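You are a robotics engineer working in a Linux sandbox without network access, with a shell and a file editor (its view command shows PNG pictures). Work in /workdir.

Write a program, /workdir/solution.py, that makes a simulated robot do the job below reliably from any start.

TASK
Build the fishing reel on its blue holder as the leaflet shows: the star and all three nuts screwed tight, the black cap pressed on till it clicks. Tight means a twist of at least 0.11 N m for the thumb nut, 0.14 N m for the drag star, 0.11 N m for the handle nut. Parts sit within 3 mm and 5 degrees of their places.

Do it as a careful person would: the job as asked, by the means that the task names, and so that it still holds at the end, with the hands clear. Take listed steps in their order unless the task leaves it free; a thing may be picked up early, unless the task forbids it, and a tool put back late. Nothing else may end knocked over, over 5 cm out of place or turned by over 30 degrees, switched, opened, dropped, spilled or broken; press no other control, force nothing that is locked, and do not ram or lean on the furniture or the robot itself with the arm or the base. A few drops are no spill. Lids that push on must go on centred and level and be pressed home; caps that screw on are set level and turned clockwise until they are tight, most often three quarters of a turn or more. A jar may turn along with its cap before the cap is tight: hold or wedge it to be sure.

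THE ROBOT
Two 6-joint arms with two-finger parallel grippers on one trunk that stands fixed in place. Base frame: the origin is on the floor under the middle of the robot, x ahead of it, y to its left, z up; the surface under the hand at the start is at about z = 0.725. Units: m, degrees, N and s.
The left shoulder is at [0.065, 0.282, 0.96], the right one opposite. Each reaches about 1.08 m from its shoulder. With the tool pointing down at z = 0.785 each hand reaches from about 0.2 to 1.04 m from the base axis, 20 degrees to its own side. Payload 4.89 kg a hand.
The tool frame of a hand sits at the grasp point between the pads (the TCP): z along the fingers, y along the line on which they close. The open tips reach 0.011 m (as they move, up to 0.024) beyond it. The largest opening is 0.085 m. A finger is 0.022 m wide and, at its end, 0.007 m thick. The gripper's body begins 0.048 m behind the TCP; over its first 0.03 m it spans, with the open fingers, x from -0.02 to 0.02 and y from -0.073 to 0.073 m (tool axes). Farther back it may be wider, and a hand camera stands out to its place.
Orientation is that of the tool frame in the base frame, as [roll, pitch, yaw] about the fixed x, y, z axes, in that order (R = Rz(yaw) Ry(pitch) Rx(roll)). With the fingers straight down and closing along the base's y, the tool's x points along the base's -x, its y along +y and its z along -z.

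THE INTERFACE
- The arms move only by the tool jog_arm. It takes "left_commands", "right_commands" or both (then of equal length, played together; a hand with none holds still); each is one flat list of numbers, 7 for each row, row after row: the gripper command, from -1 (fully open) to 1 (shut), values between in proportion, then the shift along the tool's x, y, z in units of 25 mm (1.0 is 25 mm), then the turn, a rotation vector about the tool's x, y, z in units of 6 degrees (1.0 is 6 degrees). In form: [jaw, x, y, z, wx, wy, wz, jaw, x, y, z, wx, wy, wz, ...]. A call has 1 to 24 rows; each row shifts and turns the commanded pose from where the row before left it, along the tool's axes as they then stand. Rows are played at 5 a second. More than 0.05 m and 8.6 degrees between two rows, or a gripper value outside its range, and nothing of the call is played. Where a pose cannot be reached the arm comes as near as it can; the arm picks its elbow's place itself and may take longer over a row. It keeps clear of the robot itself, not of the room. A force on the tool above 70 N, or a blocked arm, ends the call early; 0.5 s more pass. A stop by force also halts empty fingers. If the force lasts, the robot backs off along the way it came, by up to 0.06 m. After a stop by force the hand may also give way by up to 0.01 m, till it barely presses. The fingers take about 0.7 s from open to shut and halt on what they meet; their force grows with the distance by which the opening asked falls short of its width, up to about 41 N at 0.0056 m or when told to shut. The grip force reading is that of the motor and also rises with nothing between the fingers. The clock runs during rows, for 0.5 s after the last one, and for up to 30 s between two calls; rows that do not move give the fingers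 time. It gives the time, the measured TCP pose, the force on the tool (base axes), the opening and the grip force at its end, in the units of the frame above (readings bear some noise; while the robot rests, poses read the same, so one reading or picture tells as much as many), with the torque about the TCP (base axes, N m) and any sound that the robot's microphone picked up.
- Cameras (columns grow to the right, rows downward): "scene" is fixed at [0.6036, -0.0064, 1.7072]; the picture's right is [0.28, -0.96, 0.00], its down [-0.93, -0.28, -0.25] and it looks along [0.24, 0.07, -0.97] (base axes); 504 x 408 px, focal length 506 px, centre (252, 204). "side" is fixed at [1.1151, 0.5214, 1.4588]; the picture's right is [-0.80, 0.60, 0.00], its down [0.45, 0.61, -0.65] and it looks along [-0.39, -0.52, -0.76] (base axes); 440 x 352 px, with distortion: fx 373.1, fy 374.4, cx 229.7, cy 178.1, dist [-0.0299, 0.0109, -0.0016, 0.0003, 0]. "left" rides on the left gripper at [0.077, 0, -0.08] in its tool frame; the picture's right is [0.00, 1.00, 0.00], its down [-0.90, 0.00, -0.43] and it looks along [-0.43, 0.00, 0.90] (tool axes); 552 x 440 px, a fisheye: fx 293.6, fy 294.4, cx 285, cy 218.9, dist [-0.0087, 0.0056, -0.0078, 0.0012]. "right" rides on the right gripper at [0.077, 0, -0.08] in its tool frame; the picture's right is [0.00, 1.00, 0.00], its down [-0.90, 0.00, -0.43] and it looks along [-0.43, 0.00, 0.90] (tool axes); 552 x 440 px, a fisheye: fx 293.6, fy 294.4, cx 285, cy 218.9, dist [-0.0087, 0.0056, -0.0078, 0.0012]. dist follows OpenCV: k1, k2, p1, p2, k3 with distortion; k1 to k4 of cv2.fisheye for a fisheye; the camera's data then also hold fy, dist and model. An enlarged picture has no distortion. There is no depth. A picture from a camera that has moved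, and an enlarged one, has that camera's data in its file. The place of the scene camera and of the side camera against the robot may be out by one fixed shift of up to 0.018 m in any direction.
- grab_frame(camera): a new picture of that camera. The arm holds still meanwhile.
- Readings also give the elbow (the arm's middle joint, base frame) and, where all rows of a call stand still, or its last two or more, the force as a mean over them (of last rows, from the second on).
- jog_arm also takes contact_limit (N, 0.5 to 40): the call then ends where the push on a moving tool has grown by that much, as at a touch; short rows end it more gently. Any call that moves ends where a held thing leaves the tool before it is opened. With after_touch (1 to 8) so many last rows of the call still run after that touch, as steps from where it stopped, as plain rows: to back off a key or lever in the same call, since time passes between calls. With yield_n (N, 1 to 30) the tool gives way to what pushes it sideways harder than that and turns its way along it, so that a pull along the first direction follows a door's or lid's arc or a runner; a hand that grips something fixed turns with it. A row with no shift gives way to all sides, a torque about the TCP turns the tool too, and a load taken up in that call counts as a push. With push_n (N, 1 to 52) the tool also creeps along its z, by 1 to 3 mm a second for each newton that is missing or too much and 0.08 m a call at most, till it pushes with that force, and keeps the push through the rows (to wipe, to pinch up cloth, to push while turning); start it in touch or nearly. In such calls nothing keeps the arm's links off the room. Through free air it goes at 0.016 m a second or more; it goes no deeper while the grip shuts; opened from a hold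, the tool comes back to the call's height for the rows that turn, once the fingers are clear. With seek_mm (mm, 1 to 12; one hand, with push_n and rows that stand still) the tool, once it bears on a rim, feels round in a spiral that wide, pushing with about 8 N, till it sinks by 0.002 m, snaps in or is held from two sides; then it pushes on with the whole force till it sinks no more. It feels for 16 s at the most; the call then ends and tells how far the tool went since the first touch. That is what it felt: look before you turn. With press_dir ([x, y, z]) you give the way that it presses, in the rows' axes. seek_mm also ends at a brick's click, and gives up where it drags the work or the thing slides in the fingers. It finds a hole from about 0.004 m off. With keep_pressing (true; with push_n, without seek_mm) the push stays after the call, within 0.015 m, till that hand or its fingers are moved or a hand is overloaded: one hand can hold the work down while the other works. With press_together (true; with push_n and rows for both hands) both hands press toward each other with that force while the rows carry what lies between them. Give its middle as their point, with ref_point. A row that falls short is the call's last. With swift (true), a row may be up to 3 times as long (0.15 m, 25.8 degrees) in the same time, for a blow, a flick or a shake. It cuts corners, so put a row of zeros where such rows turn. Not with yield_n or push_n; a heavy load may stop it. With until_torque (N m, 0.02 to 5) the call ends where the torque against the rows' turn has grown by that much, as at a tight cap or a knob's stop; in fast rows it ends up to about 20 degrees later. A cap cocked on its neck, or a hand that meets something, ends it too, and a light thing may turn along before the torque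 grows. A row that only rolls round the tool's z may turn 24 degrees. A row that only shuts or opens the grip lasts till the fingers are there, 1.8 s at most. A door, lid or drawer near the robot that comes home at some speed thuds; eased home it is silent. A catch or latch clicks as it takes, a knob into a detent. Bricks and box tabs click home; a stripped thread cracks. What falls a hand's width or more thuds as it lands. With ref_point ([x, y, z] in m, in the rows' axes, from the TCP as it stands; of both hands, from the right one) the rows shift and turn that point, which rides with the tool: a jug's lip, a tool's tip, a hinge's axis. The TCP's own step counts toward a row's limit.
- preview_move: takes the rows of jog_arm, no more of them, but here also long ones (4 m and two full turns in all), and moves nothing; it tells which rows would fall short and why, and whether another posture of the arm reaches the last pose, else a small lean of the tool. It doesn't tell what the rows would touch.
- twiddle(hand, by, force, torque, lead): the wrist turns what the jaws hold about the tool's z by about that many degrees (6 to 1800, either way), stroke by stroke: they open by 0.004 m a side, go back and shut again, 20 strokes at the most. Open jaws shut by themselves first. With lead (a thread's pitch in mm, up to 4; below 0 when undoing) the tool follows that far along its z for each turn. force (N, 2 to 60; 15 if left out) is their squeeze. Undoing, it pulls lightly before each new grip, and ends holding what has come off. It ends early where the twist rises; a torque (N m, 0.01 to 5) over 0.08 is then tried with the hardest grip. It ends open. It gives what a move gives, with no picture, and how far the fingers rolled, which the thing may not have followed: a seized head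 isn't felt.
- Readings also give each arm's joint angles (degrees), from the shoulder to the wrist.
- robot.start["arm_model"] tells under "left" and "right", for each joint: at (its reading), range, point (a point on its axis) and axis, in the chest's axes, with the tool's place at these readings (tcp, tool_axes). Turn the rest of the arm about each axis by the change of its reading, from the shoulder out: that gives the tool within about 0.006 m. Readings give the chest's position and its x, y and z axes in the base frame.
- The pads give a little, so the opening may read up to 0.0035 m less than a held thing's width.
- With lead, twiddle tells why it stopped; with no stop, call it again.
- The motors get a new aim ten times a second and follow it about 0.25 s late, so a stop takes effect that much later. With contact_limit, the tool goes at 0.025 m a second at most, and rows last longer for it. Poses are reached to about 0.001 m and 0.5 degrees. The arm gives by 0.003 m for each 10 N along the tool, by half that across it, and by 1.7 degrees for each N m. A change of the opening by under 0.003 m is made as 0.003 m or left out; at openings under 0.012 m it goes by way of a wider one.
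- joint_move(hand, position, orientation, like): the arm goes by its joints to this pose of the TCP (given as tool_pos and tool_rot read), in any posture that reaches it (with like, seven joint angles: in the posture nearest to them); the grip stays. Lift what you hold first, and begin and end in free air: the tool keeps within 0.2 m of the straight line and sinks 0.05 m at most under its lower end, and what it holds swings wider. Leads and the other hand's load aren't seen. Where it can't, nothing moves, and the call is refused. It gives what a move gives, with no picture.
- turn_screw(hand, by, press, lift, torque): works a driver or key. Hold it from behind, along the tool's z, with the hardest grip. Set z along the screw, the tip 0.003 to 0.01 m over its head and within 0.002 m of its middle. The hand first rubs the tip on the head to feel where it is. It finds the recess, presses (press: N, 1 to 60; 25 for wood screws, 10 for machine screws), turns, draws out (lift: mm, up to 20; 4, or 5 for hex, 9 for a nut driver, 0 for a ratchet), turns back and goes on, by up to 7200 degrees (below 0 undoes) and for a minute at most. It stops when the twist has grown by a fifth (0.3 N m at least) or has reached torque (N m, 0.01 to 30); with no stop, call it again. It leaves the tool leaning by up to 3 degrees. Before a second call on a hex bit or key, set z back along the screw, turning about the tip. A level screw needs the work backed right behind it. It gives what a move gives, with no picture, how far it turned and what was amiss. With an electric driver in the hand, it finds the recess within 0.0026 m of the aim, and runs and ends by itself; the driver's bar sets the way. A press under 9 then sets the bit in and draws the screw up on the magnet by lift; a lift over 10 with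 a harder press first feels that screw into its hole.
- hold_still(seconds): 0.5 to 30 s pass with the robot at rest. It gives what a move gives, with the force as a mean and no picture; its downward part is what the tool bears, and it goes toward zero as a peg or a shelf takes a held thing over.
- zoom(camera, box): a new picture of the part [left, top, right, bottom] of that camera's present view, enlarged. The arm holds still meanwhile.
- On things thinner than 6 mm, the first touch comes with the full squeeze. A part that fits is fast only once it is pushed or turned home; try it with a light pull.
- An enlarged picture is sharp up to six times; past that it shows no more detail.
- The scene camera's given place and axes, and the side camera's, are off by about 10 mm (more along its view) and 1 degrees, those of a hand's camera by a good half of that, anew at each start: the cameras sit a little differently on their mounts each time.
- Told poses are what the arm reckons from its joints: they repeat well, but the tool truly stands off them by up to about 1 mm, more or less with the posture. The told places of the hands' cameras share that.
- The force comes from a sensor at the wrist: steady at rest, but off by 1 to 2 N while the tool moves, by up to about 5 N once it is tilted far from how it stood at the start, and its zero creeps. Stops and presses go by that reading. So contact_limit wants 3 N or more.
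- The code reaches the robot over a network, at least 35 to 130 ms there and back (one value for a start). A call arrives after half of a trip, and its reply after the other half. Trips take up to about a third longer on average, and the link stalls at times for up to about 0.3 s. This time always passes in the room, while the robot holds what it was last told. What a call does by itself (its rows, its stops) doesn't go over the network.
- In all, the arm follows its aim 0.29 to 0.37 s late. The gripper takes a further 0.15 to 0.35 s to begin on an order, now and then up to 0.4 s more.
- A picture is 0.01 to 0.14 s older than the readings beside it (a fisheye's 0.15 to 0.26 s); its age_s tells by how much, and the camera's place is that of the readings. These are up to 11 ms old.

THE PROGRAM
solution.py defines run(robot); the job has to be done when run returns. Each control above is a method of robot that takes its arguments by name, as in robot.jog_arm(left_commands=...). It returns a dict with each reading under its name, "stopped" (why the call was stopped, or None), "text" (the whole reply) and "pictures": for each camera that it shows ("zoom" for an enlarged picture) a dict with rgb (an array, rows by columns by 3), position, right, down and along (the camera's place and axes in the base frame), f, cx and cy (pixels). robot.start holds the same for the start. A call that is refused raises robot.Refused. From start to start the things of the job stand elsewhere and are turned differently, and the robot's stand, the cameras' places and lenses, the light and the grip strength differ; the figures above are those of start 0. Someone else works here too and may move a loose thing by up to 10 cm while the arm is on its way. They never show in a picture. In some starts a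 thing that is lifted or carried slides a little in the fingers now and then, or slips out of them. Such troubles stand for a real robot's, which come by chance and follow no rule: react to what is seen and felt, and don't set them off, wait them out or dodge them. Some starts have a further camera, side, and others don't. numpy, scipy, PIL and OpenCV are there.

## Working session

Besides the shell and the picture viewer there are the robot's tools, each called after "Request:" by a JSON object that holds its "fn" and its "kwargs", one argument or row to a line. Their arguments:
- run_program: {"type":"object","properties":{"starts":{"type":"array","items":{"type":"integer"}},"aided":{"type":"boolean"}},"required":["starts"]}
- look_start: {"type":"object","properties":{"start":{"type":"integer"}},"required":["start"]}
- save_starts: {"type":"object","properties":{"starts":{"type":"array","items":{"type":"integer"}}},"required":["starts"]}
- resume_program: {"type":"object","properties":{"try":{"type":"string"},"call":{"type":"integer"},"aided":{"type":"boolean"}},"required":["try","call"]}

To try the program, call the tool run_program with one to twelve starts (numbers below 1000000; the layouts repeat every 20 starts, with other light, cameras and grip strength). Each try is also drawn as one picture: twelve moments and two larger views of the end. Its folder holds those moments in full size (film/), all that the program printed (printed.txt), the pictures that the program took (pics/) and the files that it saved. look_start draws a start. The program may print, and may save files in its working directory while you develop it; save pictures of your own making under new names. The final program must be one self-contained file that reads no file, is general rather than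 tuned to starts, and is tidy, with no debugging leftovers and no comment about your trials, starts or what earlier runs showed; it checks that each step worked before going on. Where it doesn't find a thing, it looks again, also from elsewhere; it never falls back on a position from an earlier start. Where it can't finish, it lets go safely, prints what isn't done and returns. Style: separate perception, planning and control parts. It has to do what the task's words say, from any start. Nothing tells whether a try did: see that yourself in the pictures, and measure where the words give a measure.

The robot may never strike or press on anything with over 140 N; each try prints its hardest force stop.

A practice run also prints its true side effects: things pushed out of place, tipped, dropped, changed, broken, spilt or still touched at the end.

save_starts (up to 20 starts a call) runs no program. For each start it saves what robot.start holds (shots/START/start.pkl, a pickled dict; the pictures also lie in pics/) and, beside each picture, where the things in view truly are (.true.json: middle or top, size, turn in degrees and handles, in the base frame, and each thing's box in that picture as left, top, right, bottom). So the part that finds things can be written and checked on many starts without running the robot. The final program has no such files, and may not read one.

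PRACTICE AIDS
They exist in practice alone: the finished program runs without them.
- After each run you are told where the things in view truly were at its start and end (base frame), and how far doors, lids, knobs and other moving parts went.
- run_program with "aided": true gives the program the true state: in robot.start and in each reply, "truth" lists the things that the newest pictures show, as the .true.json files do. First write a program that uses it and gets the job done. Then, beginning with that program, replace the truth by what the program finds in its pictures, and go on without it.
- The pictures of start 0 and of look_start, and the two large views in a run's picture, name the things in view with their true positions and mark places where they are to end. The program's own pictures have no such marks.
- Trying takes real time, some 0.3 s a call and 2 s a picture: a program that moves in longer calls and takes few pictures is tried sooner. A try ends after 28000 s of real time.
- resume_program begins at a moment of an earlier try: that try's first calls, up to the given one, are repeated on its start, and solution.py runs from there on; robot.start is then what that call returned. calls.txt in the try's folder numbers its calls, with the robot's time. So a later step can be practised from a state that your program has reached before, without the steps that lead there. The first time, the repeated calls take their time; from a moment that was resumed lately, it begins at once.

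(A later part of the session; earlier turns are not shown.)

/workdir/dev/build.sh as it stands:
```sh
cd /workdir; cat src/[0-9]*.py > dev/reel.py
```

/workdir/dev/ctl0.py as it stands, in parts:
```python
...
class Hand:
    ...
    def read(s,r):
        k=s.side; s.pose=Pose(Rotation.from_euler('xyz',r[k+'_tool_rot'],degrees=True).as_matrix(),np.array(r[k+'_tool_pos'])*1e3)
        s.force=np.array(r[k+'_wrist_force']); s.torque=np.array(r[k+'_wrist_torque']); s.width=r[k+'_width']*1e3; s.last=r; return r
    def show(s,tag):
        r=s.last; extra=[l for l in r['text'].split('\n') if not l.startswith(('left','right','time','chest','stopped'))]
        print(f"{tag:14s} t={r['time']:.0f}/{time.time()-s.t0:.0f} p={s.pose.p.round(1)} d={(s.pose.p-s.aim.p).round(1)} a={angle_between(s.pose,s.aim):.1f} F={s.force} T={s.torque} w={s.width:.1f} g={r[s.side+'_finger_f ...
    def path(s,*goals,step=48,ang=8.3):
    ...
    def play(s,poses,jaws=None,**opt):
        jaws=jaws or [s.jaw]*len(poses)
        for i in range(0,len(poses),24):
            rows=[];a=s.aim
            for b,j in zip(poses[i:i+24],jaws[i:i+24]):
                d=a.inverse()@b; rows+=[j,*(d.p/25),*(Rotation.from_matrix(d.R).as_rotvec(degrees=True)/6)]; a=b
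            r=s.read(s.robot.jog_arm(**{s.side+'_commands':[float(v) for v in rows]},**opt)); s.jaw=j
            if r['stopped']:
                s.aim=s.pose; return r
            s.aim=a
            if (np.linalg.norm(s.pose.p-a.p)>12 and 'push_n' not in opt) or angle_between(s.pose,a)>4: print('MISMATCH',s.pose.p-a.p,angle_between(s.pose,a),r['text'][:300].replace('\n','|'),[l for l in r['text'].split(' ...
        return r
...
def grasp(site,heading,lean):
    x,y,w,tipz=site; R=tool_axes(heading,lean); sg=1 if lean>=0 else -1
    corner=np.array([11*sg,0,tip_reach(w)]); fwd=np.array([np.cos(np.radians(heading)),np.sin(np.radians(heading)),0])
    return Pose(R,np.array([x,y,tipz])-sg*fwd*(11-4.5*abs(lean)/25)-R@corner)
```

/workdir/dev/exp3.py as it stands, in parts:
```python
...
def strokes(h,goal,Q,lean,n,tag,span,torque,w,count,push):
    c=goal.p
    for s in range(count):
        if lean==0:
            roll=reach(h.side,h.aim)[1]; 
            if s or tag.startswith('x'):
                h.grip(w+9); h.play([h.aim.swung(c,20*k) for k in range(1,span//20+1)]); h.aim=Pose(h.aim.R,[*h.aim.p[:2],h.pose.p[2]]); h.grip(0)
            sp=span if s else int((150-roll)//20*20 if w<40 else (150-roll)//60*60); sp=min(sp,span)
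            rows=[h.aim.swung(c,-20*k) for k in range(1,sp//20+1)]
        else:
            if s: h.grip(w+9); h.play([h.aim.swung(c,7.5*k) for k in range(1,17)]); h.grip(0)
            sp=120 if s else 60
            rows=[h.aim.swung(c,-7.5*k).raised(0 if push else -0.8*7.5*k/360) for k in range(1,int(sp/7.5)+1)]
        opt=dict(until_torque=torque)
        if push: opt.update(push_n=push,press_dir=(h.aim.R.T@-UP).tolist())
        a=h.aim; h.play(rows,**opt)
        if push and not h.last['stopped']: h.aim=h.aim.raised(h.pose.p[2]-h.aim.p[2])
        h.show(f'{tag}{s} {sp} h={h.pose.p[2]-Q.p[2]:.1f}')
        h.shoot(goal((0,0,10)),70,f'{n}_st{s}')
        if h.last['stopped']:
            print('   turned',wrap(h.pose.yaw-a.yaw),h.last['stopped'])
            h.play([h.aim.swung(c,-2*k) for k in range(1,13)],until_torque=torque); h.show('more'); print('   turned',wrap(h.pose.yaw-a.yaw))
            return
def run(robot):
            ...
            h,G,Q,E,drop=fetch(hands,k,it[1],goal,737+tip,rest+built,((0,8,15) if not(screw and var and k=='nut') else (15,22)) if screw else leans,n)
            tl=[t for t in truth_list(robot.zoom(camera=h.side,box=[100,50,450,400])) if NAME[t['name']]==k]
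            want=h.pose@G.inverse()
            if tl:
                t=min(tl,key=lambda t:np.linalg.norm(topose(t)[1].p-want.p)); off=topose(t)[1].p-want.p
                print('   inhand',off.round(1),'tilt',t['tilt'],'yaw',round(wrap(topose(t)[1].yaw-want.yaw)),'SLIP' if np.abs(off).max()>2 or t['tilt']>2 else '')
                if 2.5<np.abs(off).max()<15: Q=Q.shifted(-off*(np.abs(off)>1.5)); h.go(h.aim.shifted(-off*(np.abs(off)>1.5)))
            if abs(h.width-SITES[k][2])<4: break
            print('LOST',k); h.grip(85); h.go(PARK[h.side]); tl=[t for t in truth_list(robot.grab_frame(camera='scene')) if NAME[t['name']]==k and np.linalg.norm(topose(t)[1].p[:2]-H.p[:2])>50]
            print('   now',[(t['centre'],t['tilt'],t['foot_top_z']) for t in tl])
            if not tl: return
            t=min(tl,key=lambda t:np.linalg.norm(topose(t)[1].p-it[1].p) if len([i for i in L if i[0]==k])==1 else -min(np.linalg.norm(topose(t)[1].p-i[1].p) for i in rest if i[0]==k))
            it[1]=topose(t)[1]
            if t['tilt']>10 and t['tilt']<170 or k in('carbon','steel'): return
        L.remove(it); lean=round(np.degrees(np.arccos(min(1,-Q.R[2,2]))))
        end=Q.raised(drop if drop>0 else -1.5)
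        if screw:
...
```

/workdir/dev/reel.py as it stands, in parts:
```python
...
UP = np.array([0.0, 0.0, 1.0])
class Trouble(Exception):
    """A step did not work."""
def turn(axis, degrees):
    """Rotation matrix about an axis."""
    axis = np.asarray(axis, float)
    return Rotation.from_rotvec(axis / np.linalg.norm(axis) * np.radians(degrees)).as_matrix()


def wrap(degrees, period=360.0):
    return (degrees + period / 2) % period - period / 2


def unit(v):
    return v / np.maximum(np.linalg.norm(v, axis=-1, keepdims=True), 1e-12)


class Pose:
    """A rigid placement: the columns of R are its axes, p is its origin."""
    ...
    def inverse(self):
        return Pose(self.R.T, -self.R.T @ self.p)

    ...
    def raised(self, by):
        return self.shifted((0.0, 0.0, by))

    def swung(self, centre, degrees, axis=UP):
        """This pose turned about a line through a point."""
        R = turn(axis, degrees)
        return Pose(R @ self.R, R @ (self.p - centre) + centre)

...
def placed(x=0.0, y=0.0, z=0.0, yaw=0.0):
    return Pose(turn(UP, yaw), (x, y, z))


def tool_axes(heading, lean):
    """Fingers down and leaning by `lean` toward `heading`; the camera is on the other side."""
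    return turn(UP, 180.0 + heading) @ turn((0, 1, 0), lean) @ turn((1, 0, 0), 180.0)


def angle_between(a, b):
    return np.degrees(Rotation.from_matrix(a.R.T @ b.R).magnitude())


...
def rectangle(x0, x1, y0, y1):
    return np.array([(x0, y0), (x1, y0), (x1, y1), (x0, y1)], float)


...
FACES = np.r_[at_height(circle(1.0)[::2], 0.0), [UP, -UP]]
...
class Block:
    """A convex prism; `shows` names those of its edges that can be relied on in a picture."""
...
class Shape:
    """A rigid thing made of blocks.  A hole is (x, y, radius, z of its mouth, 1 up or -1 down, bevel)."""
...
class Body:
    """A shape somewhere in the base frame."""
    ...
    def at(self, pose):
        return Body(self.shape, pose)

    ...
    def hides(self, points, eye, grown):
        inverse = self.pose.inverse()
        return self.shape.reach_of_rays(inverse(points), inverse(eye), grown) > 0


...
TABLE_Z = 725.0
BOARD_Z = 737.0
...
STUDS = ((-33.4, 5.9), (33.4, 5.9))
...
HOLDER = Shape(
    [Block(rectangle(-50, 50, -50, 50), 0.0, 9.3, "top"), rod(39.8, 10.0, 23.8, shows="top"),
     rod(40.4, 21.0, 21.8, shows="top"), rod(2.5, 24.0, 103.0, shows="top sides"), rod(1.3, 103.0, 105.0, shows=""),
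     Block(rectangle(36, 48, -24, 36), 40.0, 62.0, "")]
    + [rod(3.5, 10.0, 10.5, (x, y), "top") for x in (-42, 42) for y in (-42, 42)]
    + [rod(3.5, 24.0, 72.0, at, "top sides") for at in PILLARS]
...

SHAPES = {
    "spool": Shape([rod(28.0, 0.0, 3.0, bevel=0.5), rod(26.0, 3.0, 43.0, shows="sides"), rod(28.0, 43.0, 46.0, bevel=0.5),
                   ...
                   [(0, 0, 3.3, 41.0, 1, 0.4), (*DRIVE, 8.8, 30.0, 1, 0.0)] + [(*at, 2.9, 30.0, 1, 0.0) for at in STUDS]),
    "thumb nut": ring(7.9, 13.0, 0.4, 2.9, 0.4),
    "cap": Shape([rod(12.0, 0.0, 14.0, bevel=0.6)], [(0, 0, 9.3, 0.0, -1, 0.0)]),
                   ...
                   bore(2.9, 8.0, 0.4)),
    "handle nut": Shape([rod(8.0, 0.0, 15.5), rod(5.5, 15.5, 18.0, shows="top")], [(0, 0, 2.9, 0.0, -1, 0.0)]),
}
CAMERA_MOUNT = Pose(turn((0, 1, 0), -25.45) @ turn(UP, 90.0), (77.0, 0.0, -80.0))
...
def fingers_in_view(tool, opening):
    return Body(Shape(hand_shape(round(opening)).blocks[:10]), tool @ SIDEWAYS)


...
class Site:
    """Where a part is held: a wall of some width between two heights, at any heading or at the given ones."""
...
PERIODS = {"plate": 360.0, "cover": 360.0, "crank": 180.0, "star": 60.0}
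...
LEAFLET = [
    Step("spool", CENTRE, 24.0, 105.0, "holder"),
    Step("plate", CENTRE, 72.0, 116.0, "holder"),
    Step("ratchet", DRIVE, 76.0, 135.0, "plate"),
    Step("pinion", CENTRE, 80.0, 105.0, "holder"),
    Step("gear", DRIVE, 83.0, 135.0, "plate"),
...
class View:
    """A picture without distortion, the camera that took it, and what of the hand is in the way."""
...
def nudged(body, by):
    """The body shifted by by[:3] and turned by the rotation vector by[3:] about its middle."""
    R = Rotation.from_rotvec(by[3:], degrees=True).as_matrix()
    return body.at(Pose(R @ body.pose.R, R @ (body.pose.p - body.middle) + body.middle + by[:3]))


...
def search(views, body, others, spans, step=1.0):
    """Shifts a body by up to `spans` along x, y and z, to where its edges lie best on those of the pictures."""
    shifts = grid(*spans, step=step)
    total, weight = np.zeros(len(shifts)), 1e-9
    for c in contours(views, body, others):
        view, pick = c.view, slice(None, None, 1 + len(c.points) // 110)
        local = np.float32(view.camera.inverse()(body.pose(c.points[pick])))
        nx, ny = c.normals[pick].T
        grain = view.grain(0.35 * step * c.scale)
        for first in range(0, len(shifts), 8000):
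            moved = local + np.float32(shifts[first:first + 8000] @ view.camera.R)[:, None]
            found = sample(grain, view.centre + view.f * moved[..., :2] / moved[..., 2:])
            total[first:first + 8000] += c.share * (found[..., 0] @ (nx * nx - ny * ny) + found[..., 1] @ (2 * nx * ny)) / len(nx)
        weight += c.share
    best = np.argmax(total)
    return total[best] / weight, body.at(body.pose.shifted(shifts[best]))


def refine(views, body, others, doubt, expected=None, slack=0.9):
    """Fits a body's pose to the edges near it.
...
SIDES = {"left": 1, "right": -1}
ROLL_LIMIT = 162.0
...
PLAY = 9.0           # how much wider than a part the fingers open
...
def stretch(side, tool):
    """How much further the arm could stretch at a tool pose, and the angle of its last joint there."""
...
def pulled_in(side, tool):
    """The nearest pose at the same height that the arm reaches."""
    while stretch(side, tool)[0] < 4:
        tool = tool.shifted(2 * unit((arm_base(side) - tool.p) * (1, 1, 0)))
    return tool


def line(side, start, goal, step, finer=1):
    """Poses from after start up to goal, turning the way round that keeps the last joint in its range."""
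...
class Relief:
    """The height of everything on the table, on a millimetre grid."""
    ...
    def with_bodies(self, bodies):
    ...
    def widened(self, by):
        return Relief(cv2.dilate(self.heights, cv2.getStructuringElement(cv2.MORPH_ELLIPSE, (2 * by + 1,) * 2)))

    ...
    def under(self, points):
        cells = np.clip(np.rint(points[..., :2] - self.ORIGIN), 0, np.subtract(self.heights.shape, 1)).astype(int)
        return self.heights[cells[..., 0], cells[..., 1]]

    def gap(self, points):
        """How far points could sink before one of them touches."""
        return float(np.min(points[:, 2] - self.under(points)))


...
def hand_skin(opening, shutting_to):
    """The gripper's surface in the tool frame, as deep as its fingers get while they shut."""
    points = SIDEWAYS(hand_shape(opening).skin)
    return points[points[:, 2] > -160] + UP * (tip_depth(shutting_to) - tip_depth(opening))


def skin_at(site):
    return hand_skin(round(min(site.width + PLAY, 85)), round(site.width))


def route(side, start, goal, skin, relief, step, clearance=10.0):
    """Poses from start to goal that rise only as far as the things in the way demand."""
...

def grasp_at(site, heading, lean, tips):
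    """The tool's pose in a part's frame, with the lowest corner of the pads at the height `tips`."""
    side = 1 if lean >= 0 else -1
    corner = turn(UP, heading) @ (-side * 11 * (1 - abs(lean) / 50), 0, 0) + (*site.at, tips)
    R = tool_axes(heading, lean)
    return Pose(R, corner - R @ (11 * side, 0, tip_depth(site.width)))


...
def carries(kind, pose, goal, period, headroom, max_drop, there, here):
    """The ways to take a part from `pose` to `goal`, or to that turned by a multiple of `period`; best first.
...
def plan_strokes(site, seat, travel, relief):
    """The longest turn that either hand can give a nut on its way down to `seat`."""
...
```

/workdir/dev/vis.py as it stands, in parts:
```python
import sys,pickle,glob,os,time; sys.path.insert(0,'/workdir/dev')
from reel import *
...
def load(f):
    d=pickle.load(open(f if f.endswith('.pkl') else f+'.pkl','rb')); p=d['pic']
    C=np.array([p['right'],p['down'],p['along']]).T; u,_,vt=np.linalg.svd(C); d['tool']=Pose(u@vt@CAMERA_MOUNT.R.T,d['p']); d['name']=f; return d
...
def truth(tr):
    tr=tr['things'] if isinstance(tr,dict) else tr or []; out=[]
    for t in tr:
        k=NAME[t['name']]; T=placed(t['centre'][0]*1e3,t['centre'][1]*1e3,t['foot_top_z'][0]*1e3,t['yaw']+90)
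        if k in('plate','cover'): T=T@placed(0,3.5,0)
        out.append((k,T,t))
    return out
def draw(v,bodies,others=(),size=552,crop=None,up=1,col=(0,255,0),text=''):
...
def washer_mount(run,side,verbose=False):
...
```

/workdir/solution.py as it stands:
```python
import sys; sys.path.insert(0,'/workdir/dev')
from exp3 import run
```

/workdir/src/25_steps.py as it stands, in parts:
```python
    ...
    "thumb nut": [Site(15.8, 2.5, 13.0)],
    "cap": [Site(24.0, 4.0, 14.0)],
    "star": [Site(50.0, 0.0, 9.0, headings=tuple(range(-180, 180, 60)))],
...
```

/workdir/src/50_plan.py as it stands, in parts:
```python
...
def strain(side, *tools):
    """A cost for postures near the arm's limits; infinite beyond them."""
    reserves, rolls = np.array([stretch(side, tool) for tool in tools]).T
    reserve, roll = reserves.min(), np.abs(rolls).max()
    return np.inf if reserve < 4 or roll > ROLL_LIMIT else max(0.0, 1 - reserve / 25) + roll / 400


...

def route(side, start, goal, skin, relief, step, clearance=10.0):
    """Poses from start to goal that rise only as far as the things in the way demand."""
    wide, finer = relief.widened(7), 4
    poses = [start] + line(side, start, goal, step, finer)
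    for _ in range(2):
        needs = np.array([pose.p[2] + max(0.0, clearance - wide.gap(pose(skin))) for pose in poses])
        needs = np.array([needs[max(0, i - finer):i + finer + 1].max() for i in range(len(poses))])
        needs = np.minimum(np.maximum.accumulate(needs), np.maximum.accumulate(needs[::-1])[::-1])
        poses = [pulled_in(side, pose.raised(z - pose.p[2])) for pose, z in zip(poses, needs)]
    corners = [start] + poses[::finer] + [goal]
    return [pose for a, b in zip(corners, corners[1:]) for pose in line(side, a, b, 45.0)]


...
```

```bash
cd /workdir; cat > src/35_track.py <<'E'


RESTING = (2.0, 2.0, 0.8, 0.25, 0.25, 3.0)     # doubts about a part that stands where it is expected
ASKEW = (3.0, 3.0, 4.0, 4.0, 4.0, 5.0)


def track(views, body, others, doubt, spans):
    """Fits a body near where it is expected; farther off or tilted only where that fits clearly better."""
    near = refine(views, body, others, doubt)
    found = search(views, body, others, spans, step=max(0.5, np.prod(np.add(spans, 0.5)) ** (1 / 3) / 9))[1]
    level = refine(views, found, others, doubt)
    askew = refine(views, found, others, ASKEW, slack=1.5)
    return max((near, 0.0), (level, 0.04), (askew, 0.09), key=lambda fit: fit[0][0] - fit[1])[0]


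def fit_mount(sightings, holder):
    """The camera's mount and the holder's pose, from pairs of a tool pose and the holder's pose in the camera."""
    marks = np.array([(x, y, 15.0) for x in (-42, 42) for y in (-42, 42)] + [(*at, 100.0) for at in STUDS])

    def unpack(x):
        mount = CAMERA_MOUNT @ Pose(Rotation.from_rotvec(x[3:6], degrees=True).as_matrix(), x[:3])
        return mount, nudged(holder, x[6:]).pose

    def misses(x):
        mount, pose = unpack(x)
        found = [x / (8, 8, 10, 1, 1, 1, 20, 20, 20, 0.15, 0.15, 5), [(pose.p[2] - BOARD_Z) / 0.7]]
        for tool, seen in sightings:
            rays, miss = unit(seen(marks)), ((tool @ mount).inverse() @ pose)(marks) - seen(marks)
            found.append((miss - 0.8 * rays * np.sum(miss * rays, 1, keepdims=True)).ravel() / 0.3)
        return np.concatenate(found)

    best = least_squares(misses, np.zeros(12), loss="soft_l1")
    return *unpack(best.x), 0.3 * np.sqrt(np.mean(best.fun[13:] ** 2))
E
cat > src/45_bench.py <<'E'


@dataclass(eq=False)
class Part:
    kind: str
    body: Body


class Bench:
    """What is known about the table: the board, the holder, and the loose and the fitted parts."""

    def __init__(self, board):
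        self.board = board
        self.holder = Part("holder", Body(HOLDER, board.pose))
        self.loose, self.fitted = [], []
        x, y = np.mgrid[0:1400, 0:1800] + Relief.ORIGIN[:, None, None] - board.pose.p[:2, None, None]
        clutter = np.maximum(np.clip(2 * (x - 170), 0, 320), 80 * (np.abs(y) > 385))
        heights = np.where((np.abs(x + 5) < 136) & (np.abs(y) < 331), BOARD_Z, TABLE_Z + clutter)
        self.ground = Relief(np.float32(heights)).with_bodies([Body(NEST, board.pose)])

    @property
    def reel(self):
        return [self.holder, *self.fitted]

    def bodies(self, without=None):
        return [part.body for part in self.reel + self.loose if part is not without]

    def relief(self, without=None):
        return self.ground.with_bodies(self.bodies(without))

    def move_reel(self, holder_pose):
        change = holder_pose @ self.holder.body.pose.inverse()
        for part in self.reel:
            part.body = part.body.at(change @ part.body.pose)

    def base_of(self, step):
        return next(part for part in self.reel if part.kind == step.onto)

    def seat(self, step):
        """Where a step's part belongs."""
        base = self.base_of(step)
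        level = next((s.seat for s in LEAFLET if s.kind == base.kind), 0.0)
        x, y, _ = base.body.pose((*step.at, step.seat - level))
        return placed(x, y, self.holder.body.pose.p[2] + step.seat, self.holder.body.pose.yaw)

    def measure_reel(self, views, step):
        base = self.base_of(step)
        support, holder = track(views, self.holder.body, self.bodies(self.holder), (1.5, 1.5, 0.7, 0.1, 0.1, 1.0), (5, 5, 0))
        self.move_reel(holder.pose)
        if base is not self.holder:
            base.body = refine(views, base.body, self.bodies(base), (0.5, 0.5, 0.3, 0.15, 0.15, 0.5))[1]
        return support
E
cat >> src/20_shapes.py <<'E'
E
python3 - <<'E'
s=open('/workdir/src/20_shapes.py').read()
s=s.replace('''SHAPES = {''','''BOARD = Shape([Block(rectangle(-140, 130, -330, 330), -12.0, 0.0, "top")])
NEST = Shape([Block(rectangle(52, 62, -30, 30) @ turn(UP, a)[:2, :2], 0.0, 8.0) for a in range(0, 360, 90)])

SHAPES = {''')
open('/workdir/src/20_shapes.py','w').write(s)
s=open('/workdir/src/50_plan.py').read()
s=s.replace('''def grasp_at(''','''def cleared(side, tool, skin, relief, clearance=10.0):
    """A pose raised until it is clear of everything."""
    return pulled_in(side, tool.raised(max(0.0, clearance - relief.widened(7).gap(tool(skin)))))


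def viewpoints(side, tool, mount, skin, body, others, relief):
    """Two poses, rolled from the given one, from which the hand's camera sees most of a body."""
    found = []
    for roll in (0, 60, -60, 120, -120):
        pose = cleared(side, tool @ placed(yaw=roll), skin, relief)
        if abs(stretch(side, tool)[1] + roll) < ROLL_LIMIT:
            eye, marks = (pose @ mount).p, body.pose(body.shape.skin[::1 + len(body.shape.skin) // 60])
            hidden = np.any([other.hides(marks, eye, 0.0) for other in others], axis=0).mean()
            found.append((hidden + abs(roll) / 300 + (pose.p[2] - tool.p[2]) / 300, pose))
    return [pose for _, pose in sorted(found, key=lambda pair: pair[0])[1::-1]]


def grasp_at(''')
open('/workdir/src/50_plan.py','w').write(s)
E
cat > src/60_control.py <<'E'


# ----------------------------------------------------------------------------
# Control
# ----------------------------------------------------------------------------

class Lost(Trouble):
    """The part is not in the hand."""


def picture_axes(picture):
    u, _, vt = np.linalg.svd(np.array([picture["right"], picture["down"], picture["along"]]).T)
    return u @ vt


def enlarge(robot, camera, pixels, size):
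    """An enlarged picture of the square around some pixels."""
    middle = (pixels.min(0) + pixels.max(0)) / 2
    half = min(max(np.ptp(pixels, axis=0).max() / 2, size[0] / 12), min(size) / 2)
    middle = np.clip(middle, half, np.subtract(size, half))
    return robot.zoom(camera=camera, box=[int(v) for v in (*(middle - half), *(middle + half))])["pictures"]["zoom"]


class Hand:
    """One arm with its gripper and its camera."""

    def __init__(self, robot, side):
        self.robot, self.side = robot, side
        self.lens = robot.start["pictures"][side]
        self.mount = CAMERA_MOUNT
        self.asked = 85.0
        self.held = None
        self.read(robot.start)
        self.aim, self.still = self.pose, True

    def read(self, reply):
        def value(name):
            return np.array(reply[f"{self.side}_{name}"])
        self.pose = Pose(Rotation.from_euler("xyz", value("tool_rot"), degrees=True).as_matrix(), 1e3 * value("tool_pos"))
        self.force, self.torque = value("wrist_force"), value("wrist_torque")
        self.opening, self.squeeze = 1e3 * float(value("width")), float(value("finger_force"))
        self.clicked = "click" in reply["text"]

    def jog(self, poses, about, **options):
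        rows, point = [], np.zeros(3) if about is None else about
        for a, b in zip([self.aim, *poses], poses):
            step = a.inverse() @ b
            rows += [1 - 2 * self.asked / 85, *(step(point) - point) / 25,
                     *Rotation.from_matrix(step.R).as_rotvec(degrees=True) / 6]
        if about is not None:
            options["ref_point"] = (about / 1e3).tolist()
        reply = self.robot.jog_arm(**{f"{self.side}_commands": [float(v) for v in rows]}, **options)
        self.read(reply)
        self.still = np.abs(rows[-6:]).max() < 1e-3 and not reply["stopped"]
        return reply["stopped"]

    def play(self, poses, about=None, **options):
        """Moves through poses, one a row; tells whether a limit among the options ended that early."""
        for first in range(0, len(poses), 24):
            stopped = self.jog(poses[first:first + 24], about, **options)
            self.aim = poses[first:first + 24][-1]
            astray = np.linalg.norm(self.pose.p - self.aim.p) > 12 or angle_between(self.pose, self.aim) > 4
            if stopped or astray or "push_n" in options:
                self.aim = self.pose
            self.check_hold()
            if stopped and "asked" in stopped:
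                return True
            if stopped or (astray and "push_n" not in options):
                raise Trouble(f"the {self.side} arm did not get there: {stopped or 'out of reach'}")
        return False

    def holds(self):
        return self.squeeze > 12 and abs(self.opening - self.held) < 4

    def check_hold(self):
        if self.held is not None and not self.holds():
            self.jog([self.aim] * 3, None)
            if not self.holds():
                self.held = None
                raise Lost("the part has left the fingers")

    def rest(self):
        if not self.still:
            self.play([self.aim])

    def move(self, goal, step=45.0, **options):
        return self.play(line(self.side, self.aim, goal, step), **options)

    def travel(self, goal, skin, relief, step=40.0):
        self.aim = self.pose
        self.play(route(self.side, self.aim, goal, skin, relief, step))

    def settle(self, goal, tolerance=0.2):
        """Comes down on a pose in free air, and corrects until the readings agree with it."""
        for above in (5.0, 2.5, 0.0, 0.0, 0.0, 0.0):
            self.aim = self.pose
            self.play(line(self.side, self.aim, goal.raised(above), 30.0) + [goal.raised(above)])
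            if not above and np.linalg.norm((self.pose.p - goal.p)[:2]) < tolerance and angle_between(self.pose, goal) < tolerance:
                break

    def lower(self, to, limit):
        """Goes straight to a pose; tells whether it met something on the way."""
        return self.move(to, 5.0, contact_limit=limit)

    def open(self, opening):
        self.held, self.asked = None, min(opening, 85.0)
        self.play([self.aim])

    def shut_on(self, width):
        self.open(0.0)
        self.held = width
        self.check_hold()

    def skin(self):
        return hand_skin(round(max(self.opening, self.asked)), round(self.opening))

    def look(self, points, margin, also=()):
        """An enlarged view of some points; `also` holds what the hand carries."""
        self.rest()
        local = (self.pose @ self.mount).inverse()(points + margin * FACES[:, None][::3])
        angles = np.arccos(unit(local)[..., 2:]) * unit(local[..., :2])
        pixels = (self.lens["cx"], self.lens["cy"]) + self.lens["f"] * angles.reshape(-1, 2)
        picture = enlarge(self.robot, self.side, pixels, self.lens["rgb"].shape[1::-1])
        tool = Pose(picture_axes(picture) @ CAMERA_MOUNT.R.T, self.pose.p)
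        return View(picture["rgb"], picture["f"], (picture["cx"], picture["cy"]), tool @ self.mount,
                    [fingers_in_view(tool, self.opening), *also])
E
cat > dev/harness.py <<'E'
# logging proxy and hooks for practice runs
import sys,time,pickle,os,traceback; sys.path.insert(0,'/workdir/dev')
import reel, numpy as np, cv2
from reel import *
import vis
np.set_printoptions(suppress=True,precision=2,linewidth=200)
LOG=open('log.txt','w'); T0=time.time(); STATE=dict(t=0,n=0)
def log(*a): print(*a,file=LOG,flush=True)
class Proxy:
    def __init__(s,robot): s.r=robot; s.start=robot.start; s.Refused=robot.Refused; s.truth=None
    def __getattr__(s,name):
        def call(**k):
            t=time.time(); r=getattr(s.r,name)(**k); STATE['n']+=1; STATE['t']=r.get('time',STATE['t'])
            if r.get('truth'): s.truth=r['truth']
            if name in('zoom','grab_frame'): log(f"{STATE['n']:4d} {name} {k.get('camera')}"); return r
            side=k.get('hand') or ('left' if 'left_commands' in k else 'right'); rows=k.get(side+'_commands',[])
            opt={a:(np.round(b,3).tolist() if not isinstance(b,str) else b) for a,b in k.items() if not a.endswith('commands') and a not in('ref_point','press_dir')}
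            extra=[l[:150] for l in r['text'].split('\n') if l and not l.startswith(('left','right','time','chest'))]
            g=lambda n:np.array(r[f'{side}_{n}'])
            log(f"{STATE['n']:4d} t{r['time']:.0f} +{time.time()-t:.0f}s {side[0]} {name[:3]}{len(rows)//7} p{(g('tool_pos')*1e3).round(1).tolist()} r{g('tool_rot').tolist()} F{g('wrist_force').tolist()} T{g('wrist_torque').tolist()} w{g('width')*1e3:.1f} g{g('finger_force'):.0f}".replace(', ',' '),opt or '',*extra)
            return r
        return call
_look=reel.Hand.look
def look(s,*a,**k):
    v=_look(s,*a,**k); v.n=STATE['n']; v.side=s.side; v.tool=v.camera@s.mount.inverse(); v.width=s.opening; save(v); return v
reel.Hand.look=look
def save(v):
    os.makedirs('v',exist_ok=True)
    pickle.dump(dict(png=cv2.imencode('.png',v.rgb)[1],f=v.f,centre=v.centre,camera=(v.camera.R,v.camera.p),tool=(v.tool.R,v.tool.p) if hasattr(v,'tool') else None,width=getattr(v,'width',None),side=getattr(v,'side','scene')),open(f'v/{v.n:04d}.pk','wb'))
KIND={id(s):k for k,s in SHAPES.items()}; KIND[id(HOLDER)]='holder'
_track=reel.track
def track(views,body,others,*a,**k):
    t=time.process_time(); s,b=_track(views,body,others,*a,**k); kind=KIND.get(id(body.shape),'?')
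    log(f'     track {kind} views{[v.n for v in views]} s={s:.2f} at {b.pose.p} yaw {b.pose.yaw:.1f} tilt {b.pose.tilt:.1f} moved {b.pose.p-body.pose.p} {angle_between(b.pose,body.pose):.1f} cpu {time.process_time()-t:.1f}')
    os.makedirs('o',exist_ok=True)
    for v in views[-2:]: cv2.imwrite(f'o/{v.n:04d}_{kind.replace(" ","_")}.jpg',vis.draw(v,[b],others,text=''))
    with open('fits.pk','ab') as f: pickle.dump((kind,[v.n for v in views],s,b.pose.R,b.pose.p,[(KIND.get(id(o.shape)),o.pose.R,o.pose.p) for o in others]),f)
    return s,b
reel.track=track
def say(*a,**k):
    print(f"[{STATE['n']} t{STATE['t']:.0f} {time.time()-T0:.0f}s]",*a,flush=True); log('##',*a)
reel.print=say
def guarded(f,robot):
    try: f(Proxy(robot))
    except Exception: traceback.print_exc(file=sys.stdout); traceback.print_exc(file=LOG)
    LOG.flush(); print(' '*2500)
E
cat > src/70_job.py <<'E'


# ----------------------------------------------------------------------------
# The job
# ----------------------------------------------------------------------------

SURE = 0.45          # the share of a part's edges that must be seen to believe a fit
GRIPPED = (0.8, 0.8, 0.15, 0.3, 0.3, 2.0)
CARRIED = (0.3, 0.3, 0.3, 0.3, 0.3, 1.0)


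class Job:
    def __init__(self, robot):
        self.robot = robot
        self.hands = {side: Hand(robot, side) for side in SIDES}
        self.bench = None

    # -- getting about

    def go(self, hand, goal):
        hand.travel(goal, hand.skin(), self.bench.relief())

    def park(self, hand):
        home = Pose(tool_axes(0, 0), (430.0, 430.0 * SIDES[hand.side], 1000.0))
        if np.linalg.norm(hand.pose.p - home.p) > 10:
            self.go(hand, home)

    def call(self, side):
        """Takes the other hand out of the way."""
        for other in self.hands.values():
            if other.side != side:
                self.park(other)
        return self.hands[side]

    def look_twice(self, hand, tool, part, margin):
        views, bench = [], self.bench
        others = [] if part is bench.holder else bench.bodies(part)
        points = np.concatenate([p.body.corners for p in bench.reel]) if part is bench.holder else part.body.corners
        for pose in viewpoints(hand.side, tool, hand.mount, hand.skin(), part.body, others, bench.relief()):
            self.go(hand, pose)
            views.append(hand.look(points, margin))
        return views

    # -- one part

    def plan(self, part, step, sides=SIDES):
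        bench = self.bench
        seat, here = bench.seat(step), bench.relief(part)
        period = 10.0 if step.twist else PERIODS.get(part.kind, 10.0)
        headroom = here.under(part.body.at(seat).pose(part.body.shape.skin)).max() + 14 - seat.p[2]
        found = carries(part.kind, part.body.pose, seat, period, headroom, 2.0 if step.push else 10.0, bench.relief(), here)
        return next((carry for carry in found if carry.side in sides), None)

    def sight(self, hand, step, carry):
        """Measures the reel from where the hand is going to fit the part."""
        views = self.look_twice(hand, (carry.goal @ carry.grasp).raised(step.entry - step.seat + 20), self.bench.holder, 4.0)
        if self.bench.measure_reel(views, step) < 0.3:
            raise Trouble("the holder is not where it was")

    def locate(self, hand, part, tool):
        views = self.look_twice(hand, tool.raised(part.body.shape.height), part, 14.0)
        support, body = track(views, part.body, self.bench.bodies(part), RESTING, (8, 8, 0))
        if support < SURE:
            raise Lost(f"the {part.kind} is not where it was")
        part.body = body

    def take(self, hand, part, carry):
        """Grips a part and measures the tool's pose in the part's frame."""
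        tool = part.body.pose @ carry.grasp
        above = tool.raised(carry.site.top - carry.site.tips + 4)
        hand.open(carry.site.width + PLAY)
        self.go(hand, cleared(hand.side, above, hand.skin(), self.bench.relief()))
        hand.settle(above, 0.3)
        if hand.lower(tool, 6.0) and hand.pose.p[2] > tool.p[2] + 1.5:
            raise Trouble(f"the fingers met something beside the {part.kind}")
        hand.shut_on(carry.site.width)
        view = hand.look(part.body.corners, 8.0)
        part.body = track([view], part.body, self.bench.bodies(part), GRIPPED, (3, 3, 0))[1]
        return part.body.pose.inverse() @ hand.pose

    def check_grasp(self, hand, part, grasp):
        hand.rest()
        body = part.body.at(hand.pose @ grasp.inverse())
        support, part.body = track([hand.look(body.corners, 10.0)], body, self.bench.bodies(part), CARRIED, (1, 1, 10))
        return part.body.pose.inverse() @ hand.pose

    def bring(self, hand, part, grasp, goal):
        """Lifts a part and carries it to just above whatever stands at its goal."""
        relief = self.bench.relief(part)
        hand.move(hand.aim.raised(18), 12.0)
        skin = np.r_[hand.skin(), grasp.inverse()(part.body.shape.skin)]
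        hand.travel(cleared(hand.side, goal @ grasp, skin, relief), skin, relief, 22.0)
        return self.check_grasp(hand, part, grasp)

    def insert(self, hand, part, step, grasp, goal):
        """Lowers a part on its shaft; returns how far above its seat it stopped."""
        if part.kind not in PERIODS or step.twist:
            goal = placed(*goal.p, part.body.pose.yaw)
        tool, entry = goal @ grasp, step.entry - step.seat + 2.5
        drop = max(0.0, 0.4 - self.bench.relief(part).gap(tool(hand.skin())))
        hand.settle(tool.raised(part.body.pose.p[2] - goal.p[2] - 5))
        if hand.pose.p[2] > tool.p[2] + entry + 8 and not hand.lower(tool.raised(entry + 7), 6.0):
            hand.settle(tool.raised(entry))
        for limit in (6.0, 9.0):
            hand.lower(Pose(hand.aim.R, (*hand.aim.p[:2], tool.p[2] + (drop or -1.5))), limit)
            if hand.pose.p[2] - tool.p[2] < drop + 1.5:
                break
        part.body = part.body.at(hand.pose @ grasp.inverse())
        return hand.pose.p[2] - tool.p[2], drop

    def let_go(self, hand, part, site):
        hand.open(site.width + PLAY)
        hand.move(cleared(hand.side, hand.aim, hand.skin(), self.bench.relief()), 25.0)
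E
sh dev/build.sh
cat > dev/exp4.py <<'E'
from harness import *
def setup(robot,run='/workdir/runs/013_start6',H=(790,0),done=11):
    st=pickle.load(open('/workdir/shots/6/start.pkl','rb')); robot.start=dict(robot.start,pictures=st['pictures'])
    robot.start.update({k:v for k,v in robot.hold_still(seconds=0.5).items() if k!='pictures'})
    J=Job(robot); B=J.bench=Bench(Body(BOARD,placed(*H,737)))
    for s,h in J.hands.items(): h.mount=vis.washer_mount(run,s); h.asked=h.opening
    for st_ in LEAFLET[:done]: B.fitted.append(Part(st_.kind,Body(SHAPES[st_.kind],placed(*H,737)@placed(*st_.at,st_.seat))))
    import json
    for k,T,t in vis.truth(json.load(open('/workdir/shots/6/pics/000_scene.true.json'))):
        if k in('thumb nut','cap','star','crank'): B.loose.append(Part(k,Body(SHAPES[k],T)))
    B.loose.append(Part('handle nut',Body(SHAPES['handle nut'],placed(693,-77,737))))
    return J
def put(J,step):
    B=J.bench; part=next(p for p in B.loose if p.kind==step.kind)
    c=J.plan(part,step); say('==',step.kind,c.side,'tilt',round(180-c.grasp.tilt),'cost',round(c.cost,2),'drop',c.drop)
    h=J.call(c.side); h.open(c.site.width+PLAY); J.sight(h,step,c); J.locate(h,part,part.body.pose@c.grasp); c=J.plan(part,step,[h.side])
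    g=J.take(h,part,c); say('grasp err',(g.p-c.grasp.p),angle_between(g,c.grasp))
    g=J.bring(h,part,g,c.goal); r=J.insert(h,part,step,g,c.goal); say('in',r)
    return h,part,c,g
def seen(J,h,part,step,rng=12):
    v=h.look(part.body.corners,12.0); s,part.body=reel.track([v],part.body,J.bench.bodies(part),(0.5,0.5,2,0.3,0.3,10),(1,1,rng)); d=part.body.pose.p-J.bench.seat(step).p
    say('seen',round(s,2),d,'tilt',round(part.body.pose.tilt,1),'yaw',round(part.body.pose.yaw,1)); return d[2]
def screw(J,part,step,site,torques,maxn=14):
    B=J.bench; seat=B.seat(step); st=plan_strokes(site,seat,10,B.relief(part)); say(st.side,st.lean,st.first,st.span)
    h=J.call(st.side); h.open(site.width+PLAY); torques=list(torques); total=0
    for n in range(maxn):
        first=st.first-((st.first-part.body.pose.yaw)%60 if part.kind=='star' else 0); span=st.span-(st.first-first)
        tool=placed(*seat.p)@grasp_at(site,first,st.lean,site.tips); c=seat.p
        if n==0:
            J.go(h,cleared(h.side,tool.raised(8),h.skin(),B.relief())); h.settle(tool)
        else:
            back=(first-(h.aim.yaw+180)+20)%360-20; k=int(abs(back)//(23 if st.lean==0 else 8))+1
            h.play([h.aim.swung(c,back*i/k) for i in range(1,k+1)],about=None if st.lean==0 else h.aim.inverse()(c)); h.aim=h.pose; h.move(tool)
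        seen(J,h,part,step); f0=h.force; h.shut_on(site.width); say('shut F',h.force-f0,'w',h.opening)
        if n==0: h.move(h.aim.raised(-1.5))
        k=int(span//(20 if st.lean==0 else 8))+1; a=h.aim; z0=h.pose.p[2]
        stop=h.play([a.swung(c,-span*i/k) for i in range(1,k+1)],about=None if st.lean==0 else a.inverse()(c),until_torque=torques[0])
        t=(a.yaw-h.pose.yaw+10)%360-10; total+=t; say(f'stroke {n} turned {t:.0f} total {total:.0f} dz {h.pose.p[2]-z0:.1f} F',h.force-f0,'T',h.torque,'STOP' if stop else '')
        while stop and len(torques)>1 and span-t>15:
            torques.pop(0); a=h.aim; k=min(24,int((span-t)//2))
            stop=h.play([a.swung(c,-2*i) for i in range(1,k+1)],about=None if st.lean==0 else a.inverse()(c),until_torque=torques[0]); d=wrap(a.yaw-h.pose.yaw); t+=d
            say('  slow',torques[0],'turned',round(d,1),'T',h.torque,'STOP' if stop else '')
        part.body=part.body.at(part.body.pose.swung(c,-t)); h.open(site.width+PLAY)
        if stop and len(torques)==1: break
    seen(J,h,part,step); J.let_go(h,part,site)
STROKE={'thumb nut':Site(15.8,6.0,13.0),'star':Site(50.0,3.0,9.0),'handle nut':Site(16.0,6.0,15.5)}
def main(robot):
    J=setup(robot); B=J.bench
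    for i,step in enumerate(LEAFLET[11:]):
        h,part,c,g=put(J,step)
        if step.push:
            for f in (12,24,36,50):
                h.play([h.aim]*6,push_n=f,press_dir=(h.aim.R.T@-UP).tolist()); say('press',f,(h.pose@g.inverse()).p-c.goal.p,h.force,h.clicked)
                if h.clicked: break
        J.let_go(h,part,c.site); B.loose.remove(part); B.fitted.append(part); seen(J,h,part,step)
        if step.twist: screw(J,part,step,STROKE[step.kind],[0.08,0.15,0.25] if i!=1 else [0.08,0.15,0.25,0.4,0.6])
    J.park(h)
def run(robot): guarded(main,robot)
E
sed -i 's/exp3/exp4/' solution.py; cat solution.py; cd tmp; python3 - <<'E'
import sys; sys.path.insert(0,'/workdir/dev')
from exp4 import *
st=pickle.load(open('/workdir/shots/6/start.pkl','rb'))
class R:
    start=st
    def hold_still(s,seconds): return st
J=setup(R()); B=J.bench
for step in LEAFLET[11:]:
    part=next(p for p in B.loose if p.kind==step.kind); t=time.time(); c=J.plan(part,step)
    print(step.kind,part.body.pose.p,c and (c.side,round(180-c.grasp.tilt),round(c.cost,2),c.drop,c.grasp.p),time.time()-t)
    t=time.time(); P=part.body.pose@c.grasp; Q=c.goal@c.grasp; rel=B.relief(part); skin=np.r_[skin_at(c.site),c.grasp.inverse()(part.body.shape.skin)]
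    r=route(c.side,P.raised(18),cleared(c.side,Q,skin,rel),skin,rel,22); print(len(r),[round(p.p[2]) for p in r],time.time()-t)
    B.loose.remove(part); part.body=part.body.at(B.seat(step)); B.fitted.append(part)
    if step.twist: print(plan_strokes(STROKE[step.kind],B.seat(step),10,B.relief(part)).__repr__()[-60:])
E
```

```text
import sys; sys.path.insert(0,'/workdir/dev')
from exp4 import run
thumb nut [723. 113. 737.] ('right', 0, np.float64(0.02), 0.0, array([-0.  ,  0.  , 27.07])) 0.5360441207885742
10 [809, 835, 843, 879, 889, 891, 891, 891, 891, 891] 0.06839418411254883
0, 130, 140, 150, 160, 170)), lean=0, first=140, span=320.0)
thumb nut [ 698. -115.  737.] ('left', 0, np.float64(0.02), 0.0, array([-0.  , -0.  , 27.07])) 0.39128851890563965
12 [804, 833, 863, 887, 923, 925, 925, 925, 925, 925, 925, 891] 0.07384800910949707
0, 130, 140, 150, 160, 170)), lean=0, first=140, span=320.0)
cap [ 769. -301.  737.] ('right', 6, np.float64(1.11), 1.4885458435091095, array([-1.27, -0.  , 29.23])) 0.22917675971984863
18 [801, 809, 818, 826, 835, 843, 852, 860, 868, 877, 885, 906, 927, 927, 927, 927, 927, 910] 0.08541417121887207
star [ 760. -205.  741.] ('right', 0, np.float64(0.13), 0.0, array([ 0.  , -0.  , 21.02])) 0.23128151893615723
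13 [805, 818, 831, 843, 856, 869, 881, 918, 919, 919, 919, 919, 919] 0.07767248153686523
, 130, 140, 150, 160, 170)), lean=0, first=-180, span=320.0)
crank [ 871. -288.  737.] ('right', 0, np.float64(0.03), 0.0, array([ -0. , -42. ,  34.5])) 0.6136565208435059
17 [809, 818, 828, 837, 847, 856, 866, 875, 885, 903, 923, 933, 933, 933, 933, 933, 933] 0.08848333358764648
handle nut [693. -77. 737.] ('right', 0, np.float64(0.01), 0.0, array([ 0.  , -0.  , 28.56])) 0.4012908935546875
11 [815, 831, 847, 887, 919, 929, 929, 929, 929, 929, 927] 0.0697016716003418
, 130, 140, 150, 160, 170)), lean=0, first=-180, span=320.0)
```

```bash
cd /workdir; python3 - <<'E'
s=open('src/50_plan.py').read()
s=s.replace("else max(0.0, 1 - reserve / 25) + roll / 400","else max(0.0, 1 - reserve / 25) + 3 / (reserve + 15) + roll / 400")
s=s.replace('''def route(side, start, goal, skin, relief, step, clearance=10.0):
    """Poses from start to goal that rise only as far as the things in the way demand."""
    wide, finer = relief.widened(7), 4
    poses = [start] + line(side, start, goal, step, finer)
''','''def route(side, start, goal, skin, relief, loaded, clearance=10.0):
    """Poses from start to goal, over whatever is in the way; a load is carried low and slowly."""
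    wide, finer = relief.widened(7), 4
    level = goal.raised(min(0.0, start.p[2] - goal.p[2])) if loaded else goal
    poses = [start] + line(side, start, level, 22.0 if loaded else 40.0, finer)
''')
open('src/50_plan.py','w').write(s)
s=open('src/60_control.py').read()
s=s.replace('''    def travel(self, goal, skin, relief, step=40.0):
        self.aim = self.pose
        self.play(route(self.side, self.aim, goal, skin, relief, step))''','''    def travel(self, goal, skin, relief):
        self.aim = self.pose
        self.play(route(self.side, self.aim, goal, skin, relief, self.held is not None))''')
open('src/60_control.py','w').write(s)
s=open('src/70_job.py').read()
s=s.replace("skin, relief, 22.0)","skin, relief)")
open('src/70_job.py','w').write(s)
s=open('src/25_steps.py').read()
s=s.replace('Site(24.0, 4.0, 14.0)','Site(24.0, 6.5, 14.0)')
open('src/25_steps.py','w').write(s)
E
sh dev/build.sh
```

```text
(no output)
```

Request:
{"fn": "resume_program", "kwargs": {
  "try": "013_start6",
  "call": 243
}}

```text
start 6: the program ran to its end; ended at 788 s after 294 calls; force stops 0; side effects: reel nut1 is still touched; reel cap is still touched; reel nut0 is still touched; picture: runs/015_start6/film.png
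truly, at the start (base frame, m): braid spool middle [0.855, 0.125, 0.765], turned -90.0 degrees; drive plate middle [0.85, 0.241, 0.786], turned -90.0 degrees; pinion middle [0.759, 0.087, 0.744], turned -176.0 degrees; ratchet wheel middle [0.76, 0.18, 0.745], turned -90.0 degrees; main gear middle [0.76, 0.255, 0.747], turned -90.0 degrees; carbon washer middle [0.68, 0.27, 0.746], turned -90.0 degrees; steel washer middle [0.68, 0.146, 0.746], turned -90.0 degrees; carbon washer middle [0.68, 0.208, 0.746], turned -90.0 degrees; steel washer middle [0.68, 0.084, 0.746], turned -90.0 degrees; spacer sleeve middle [0.695, -0.015, 0.747], turned 31.0 degrees; side cover middle [0.838, -0.152, 0.757], turned 88.0 degrees; crank handle middle [0.871, -0.288, 0.751], turned 61.0 degrees; thumb nut middle [0.723, 0.113, 0.743], turned -168.0 degrees; thumb nut middle [0.698, -0.115, 0.743], turned -65.0 degrees; spool cap middle [0.769, -0.301, 0.744], turned -88.0 degrees; drag star middle [0.76, -0.205, 0.746], turned -90.0 degrees
truly, at the end (base frame, m): braid spool middle [0.79, 0.0, 0.789], turned -81.0 degrees; drive plate middle [0.79, -0.004, 0.848], turned -91.0 degrees; pinion middle [0.79, 0.0, 0.824], turned 175.0 degrees; ratchet wheel middle [0.79, -0.025, 0.816], turned -70.0 degrees; main gear middle [0.79, -0.025, 0.825], turned -151.0 degrees; carbon washer middle [0.79, -0.025, 0.831], turned -135.0 degrees; steel washer middle [0.79, -0.025, 0.833], turned -127.0 degrees; carbon washer middle [0.79, -0.025, 0.834], turned -129.0 degrees; steel washer middle [0.79, -0.025, 0.836], turned -125.0 degrees; spacer sleeve middle [0.79, -0.024, 0.847], turned 30.0 degrees; side cover middle [0.79, -0.003, 0.833], turned -91.0 degrees; crank handle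 middle [0.871, -0.288, 0.751], turned 61.0 degrees; thumb nut middle [0.757, 0.006, 0.849], turned 158.0 degrees; thumb nut middle [0.824, 0.005, 0.849], turned -74.0 degrees; spool cap middle [0.79, 0.0, 0.85], turned -20.0 degrees; drag star middle [0.76, -0.205, 0.746], turned -90.0 degrees
```

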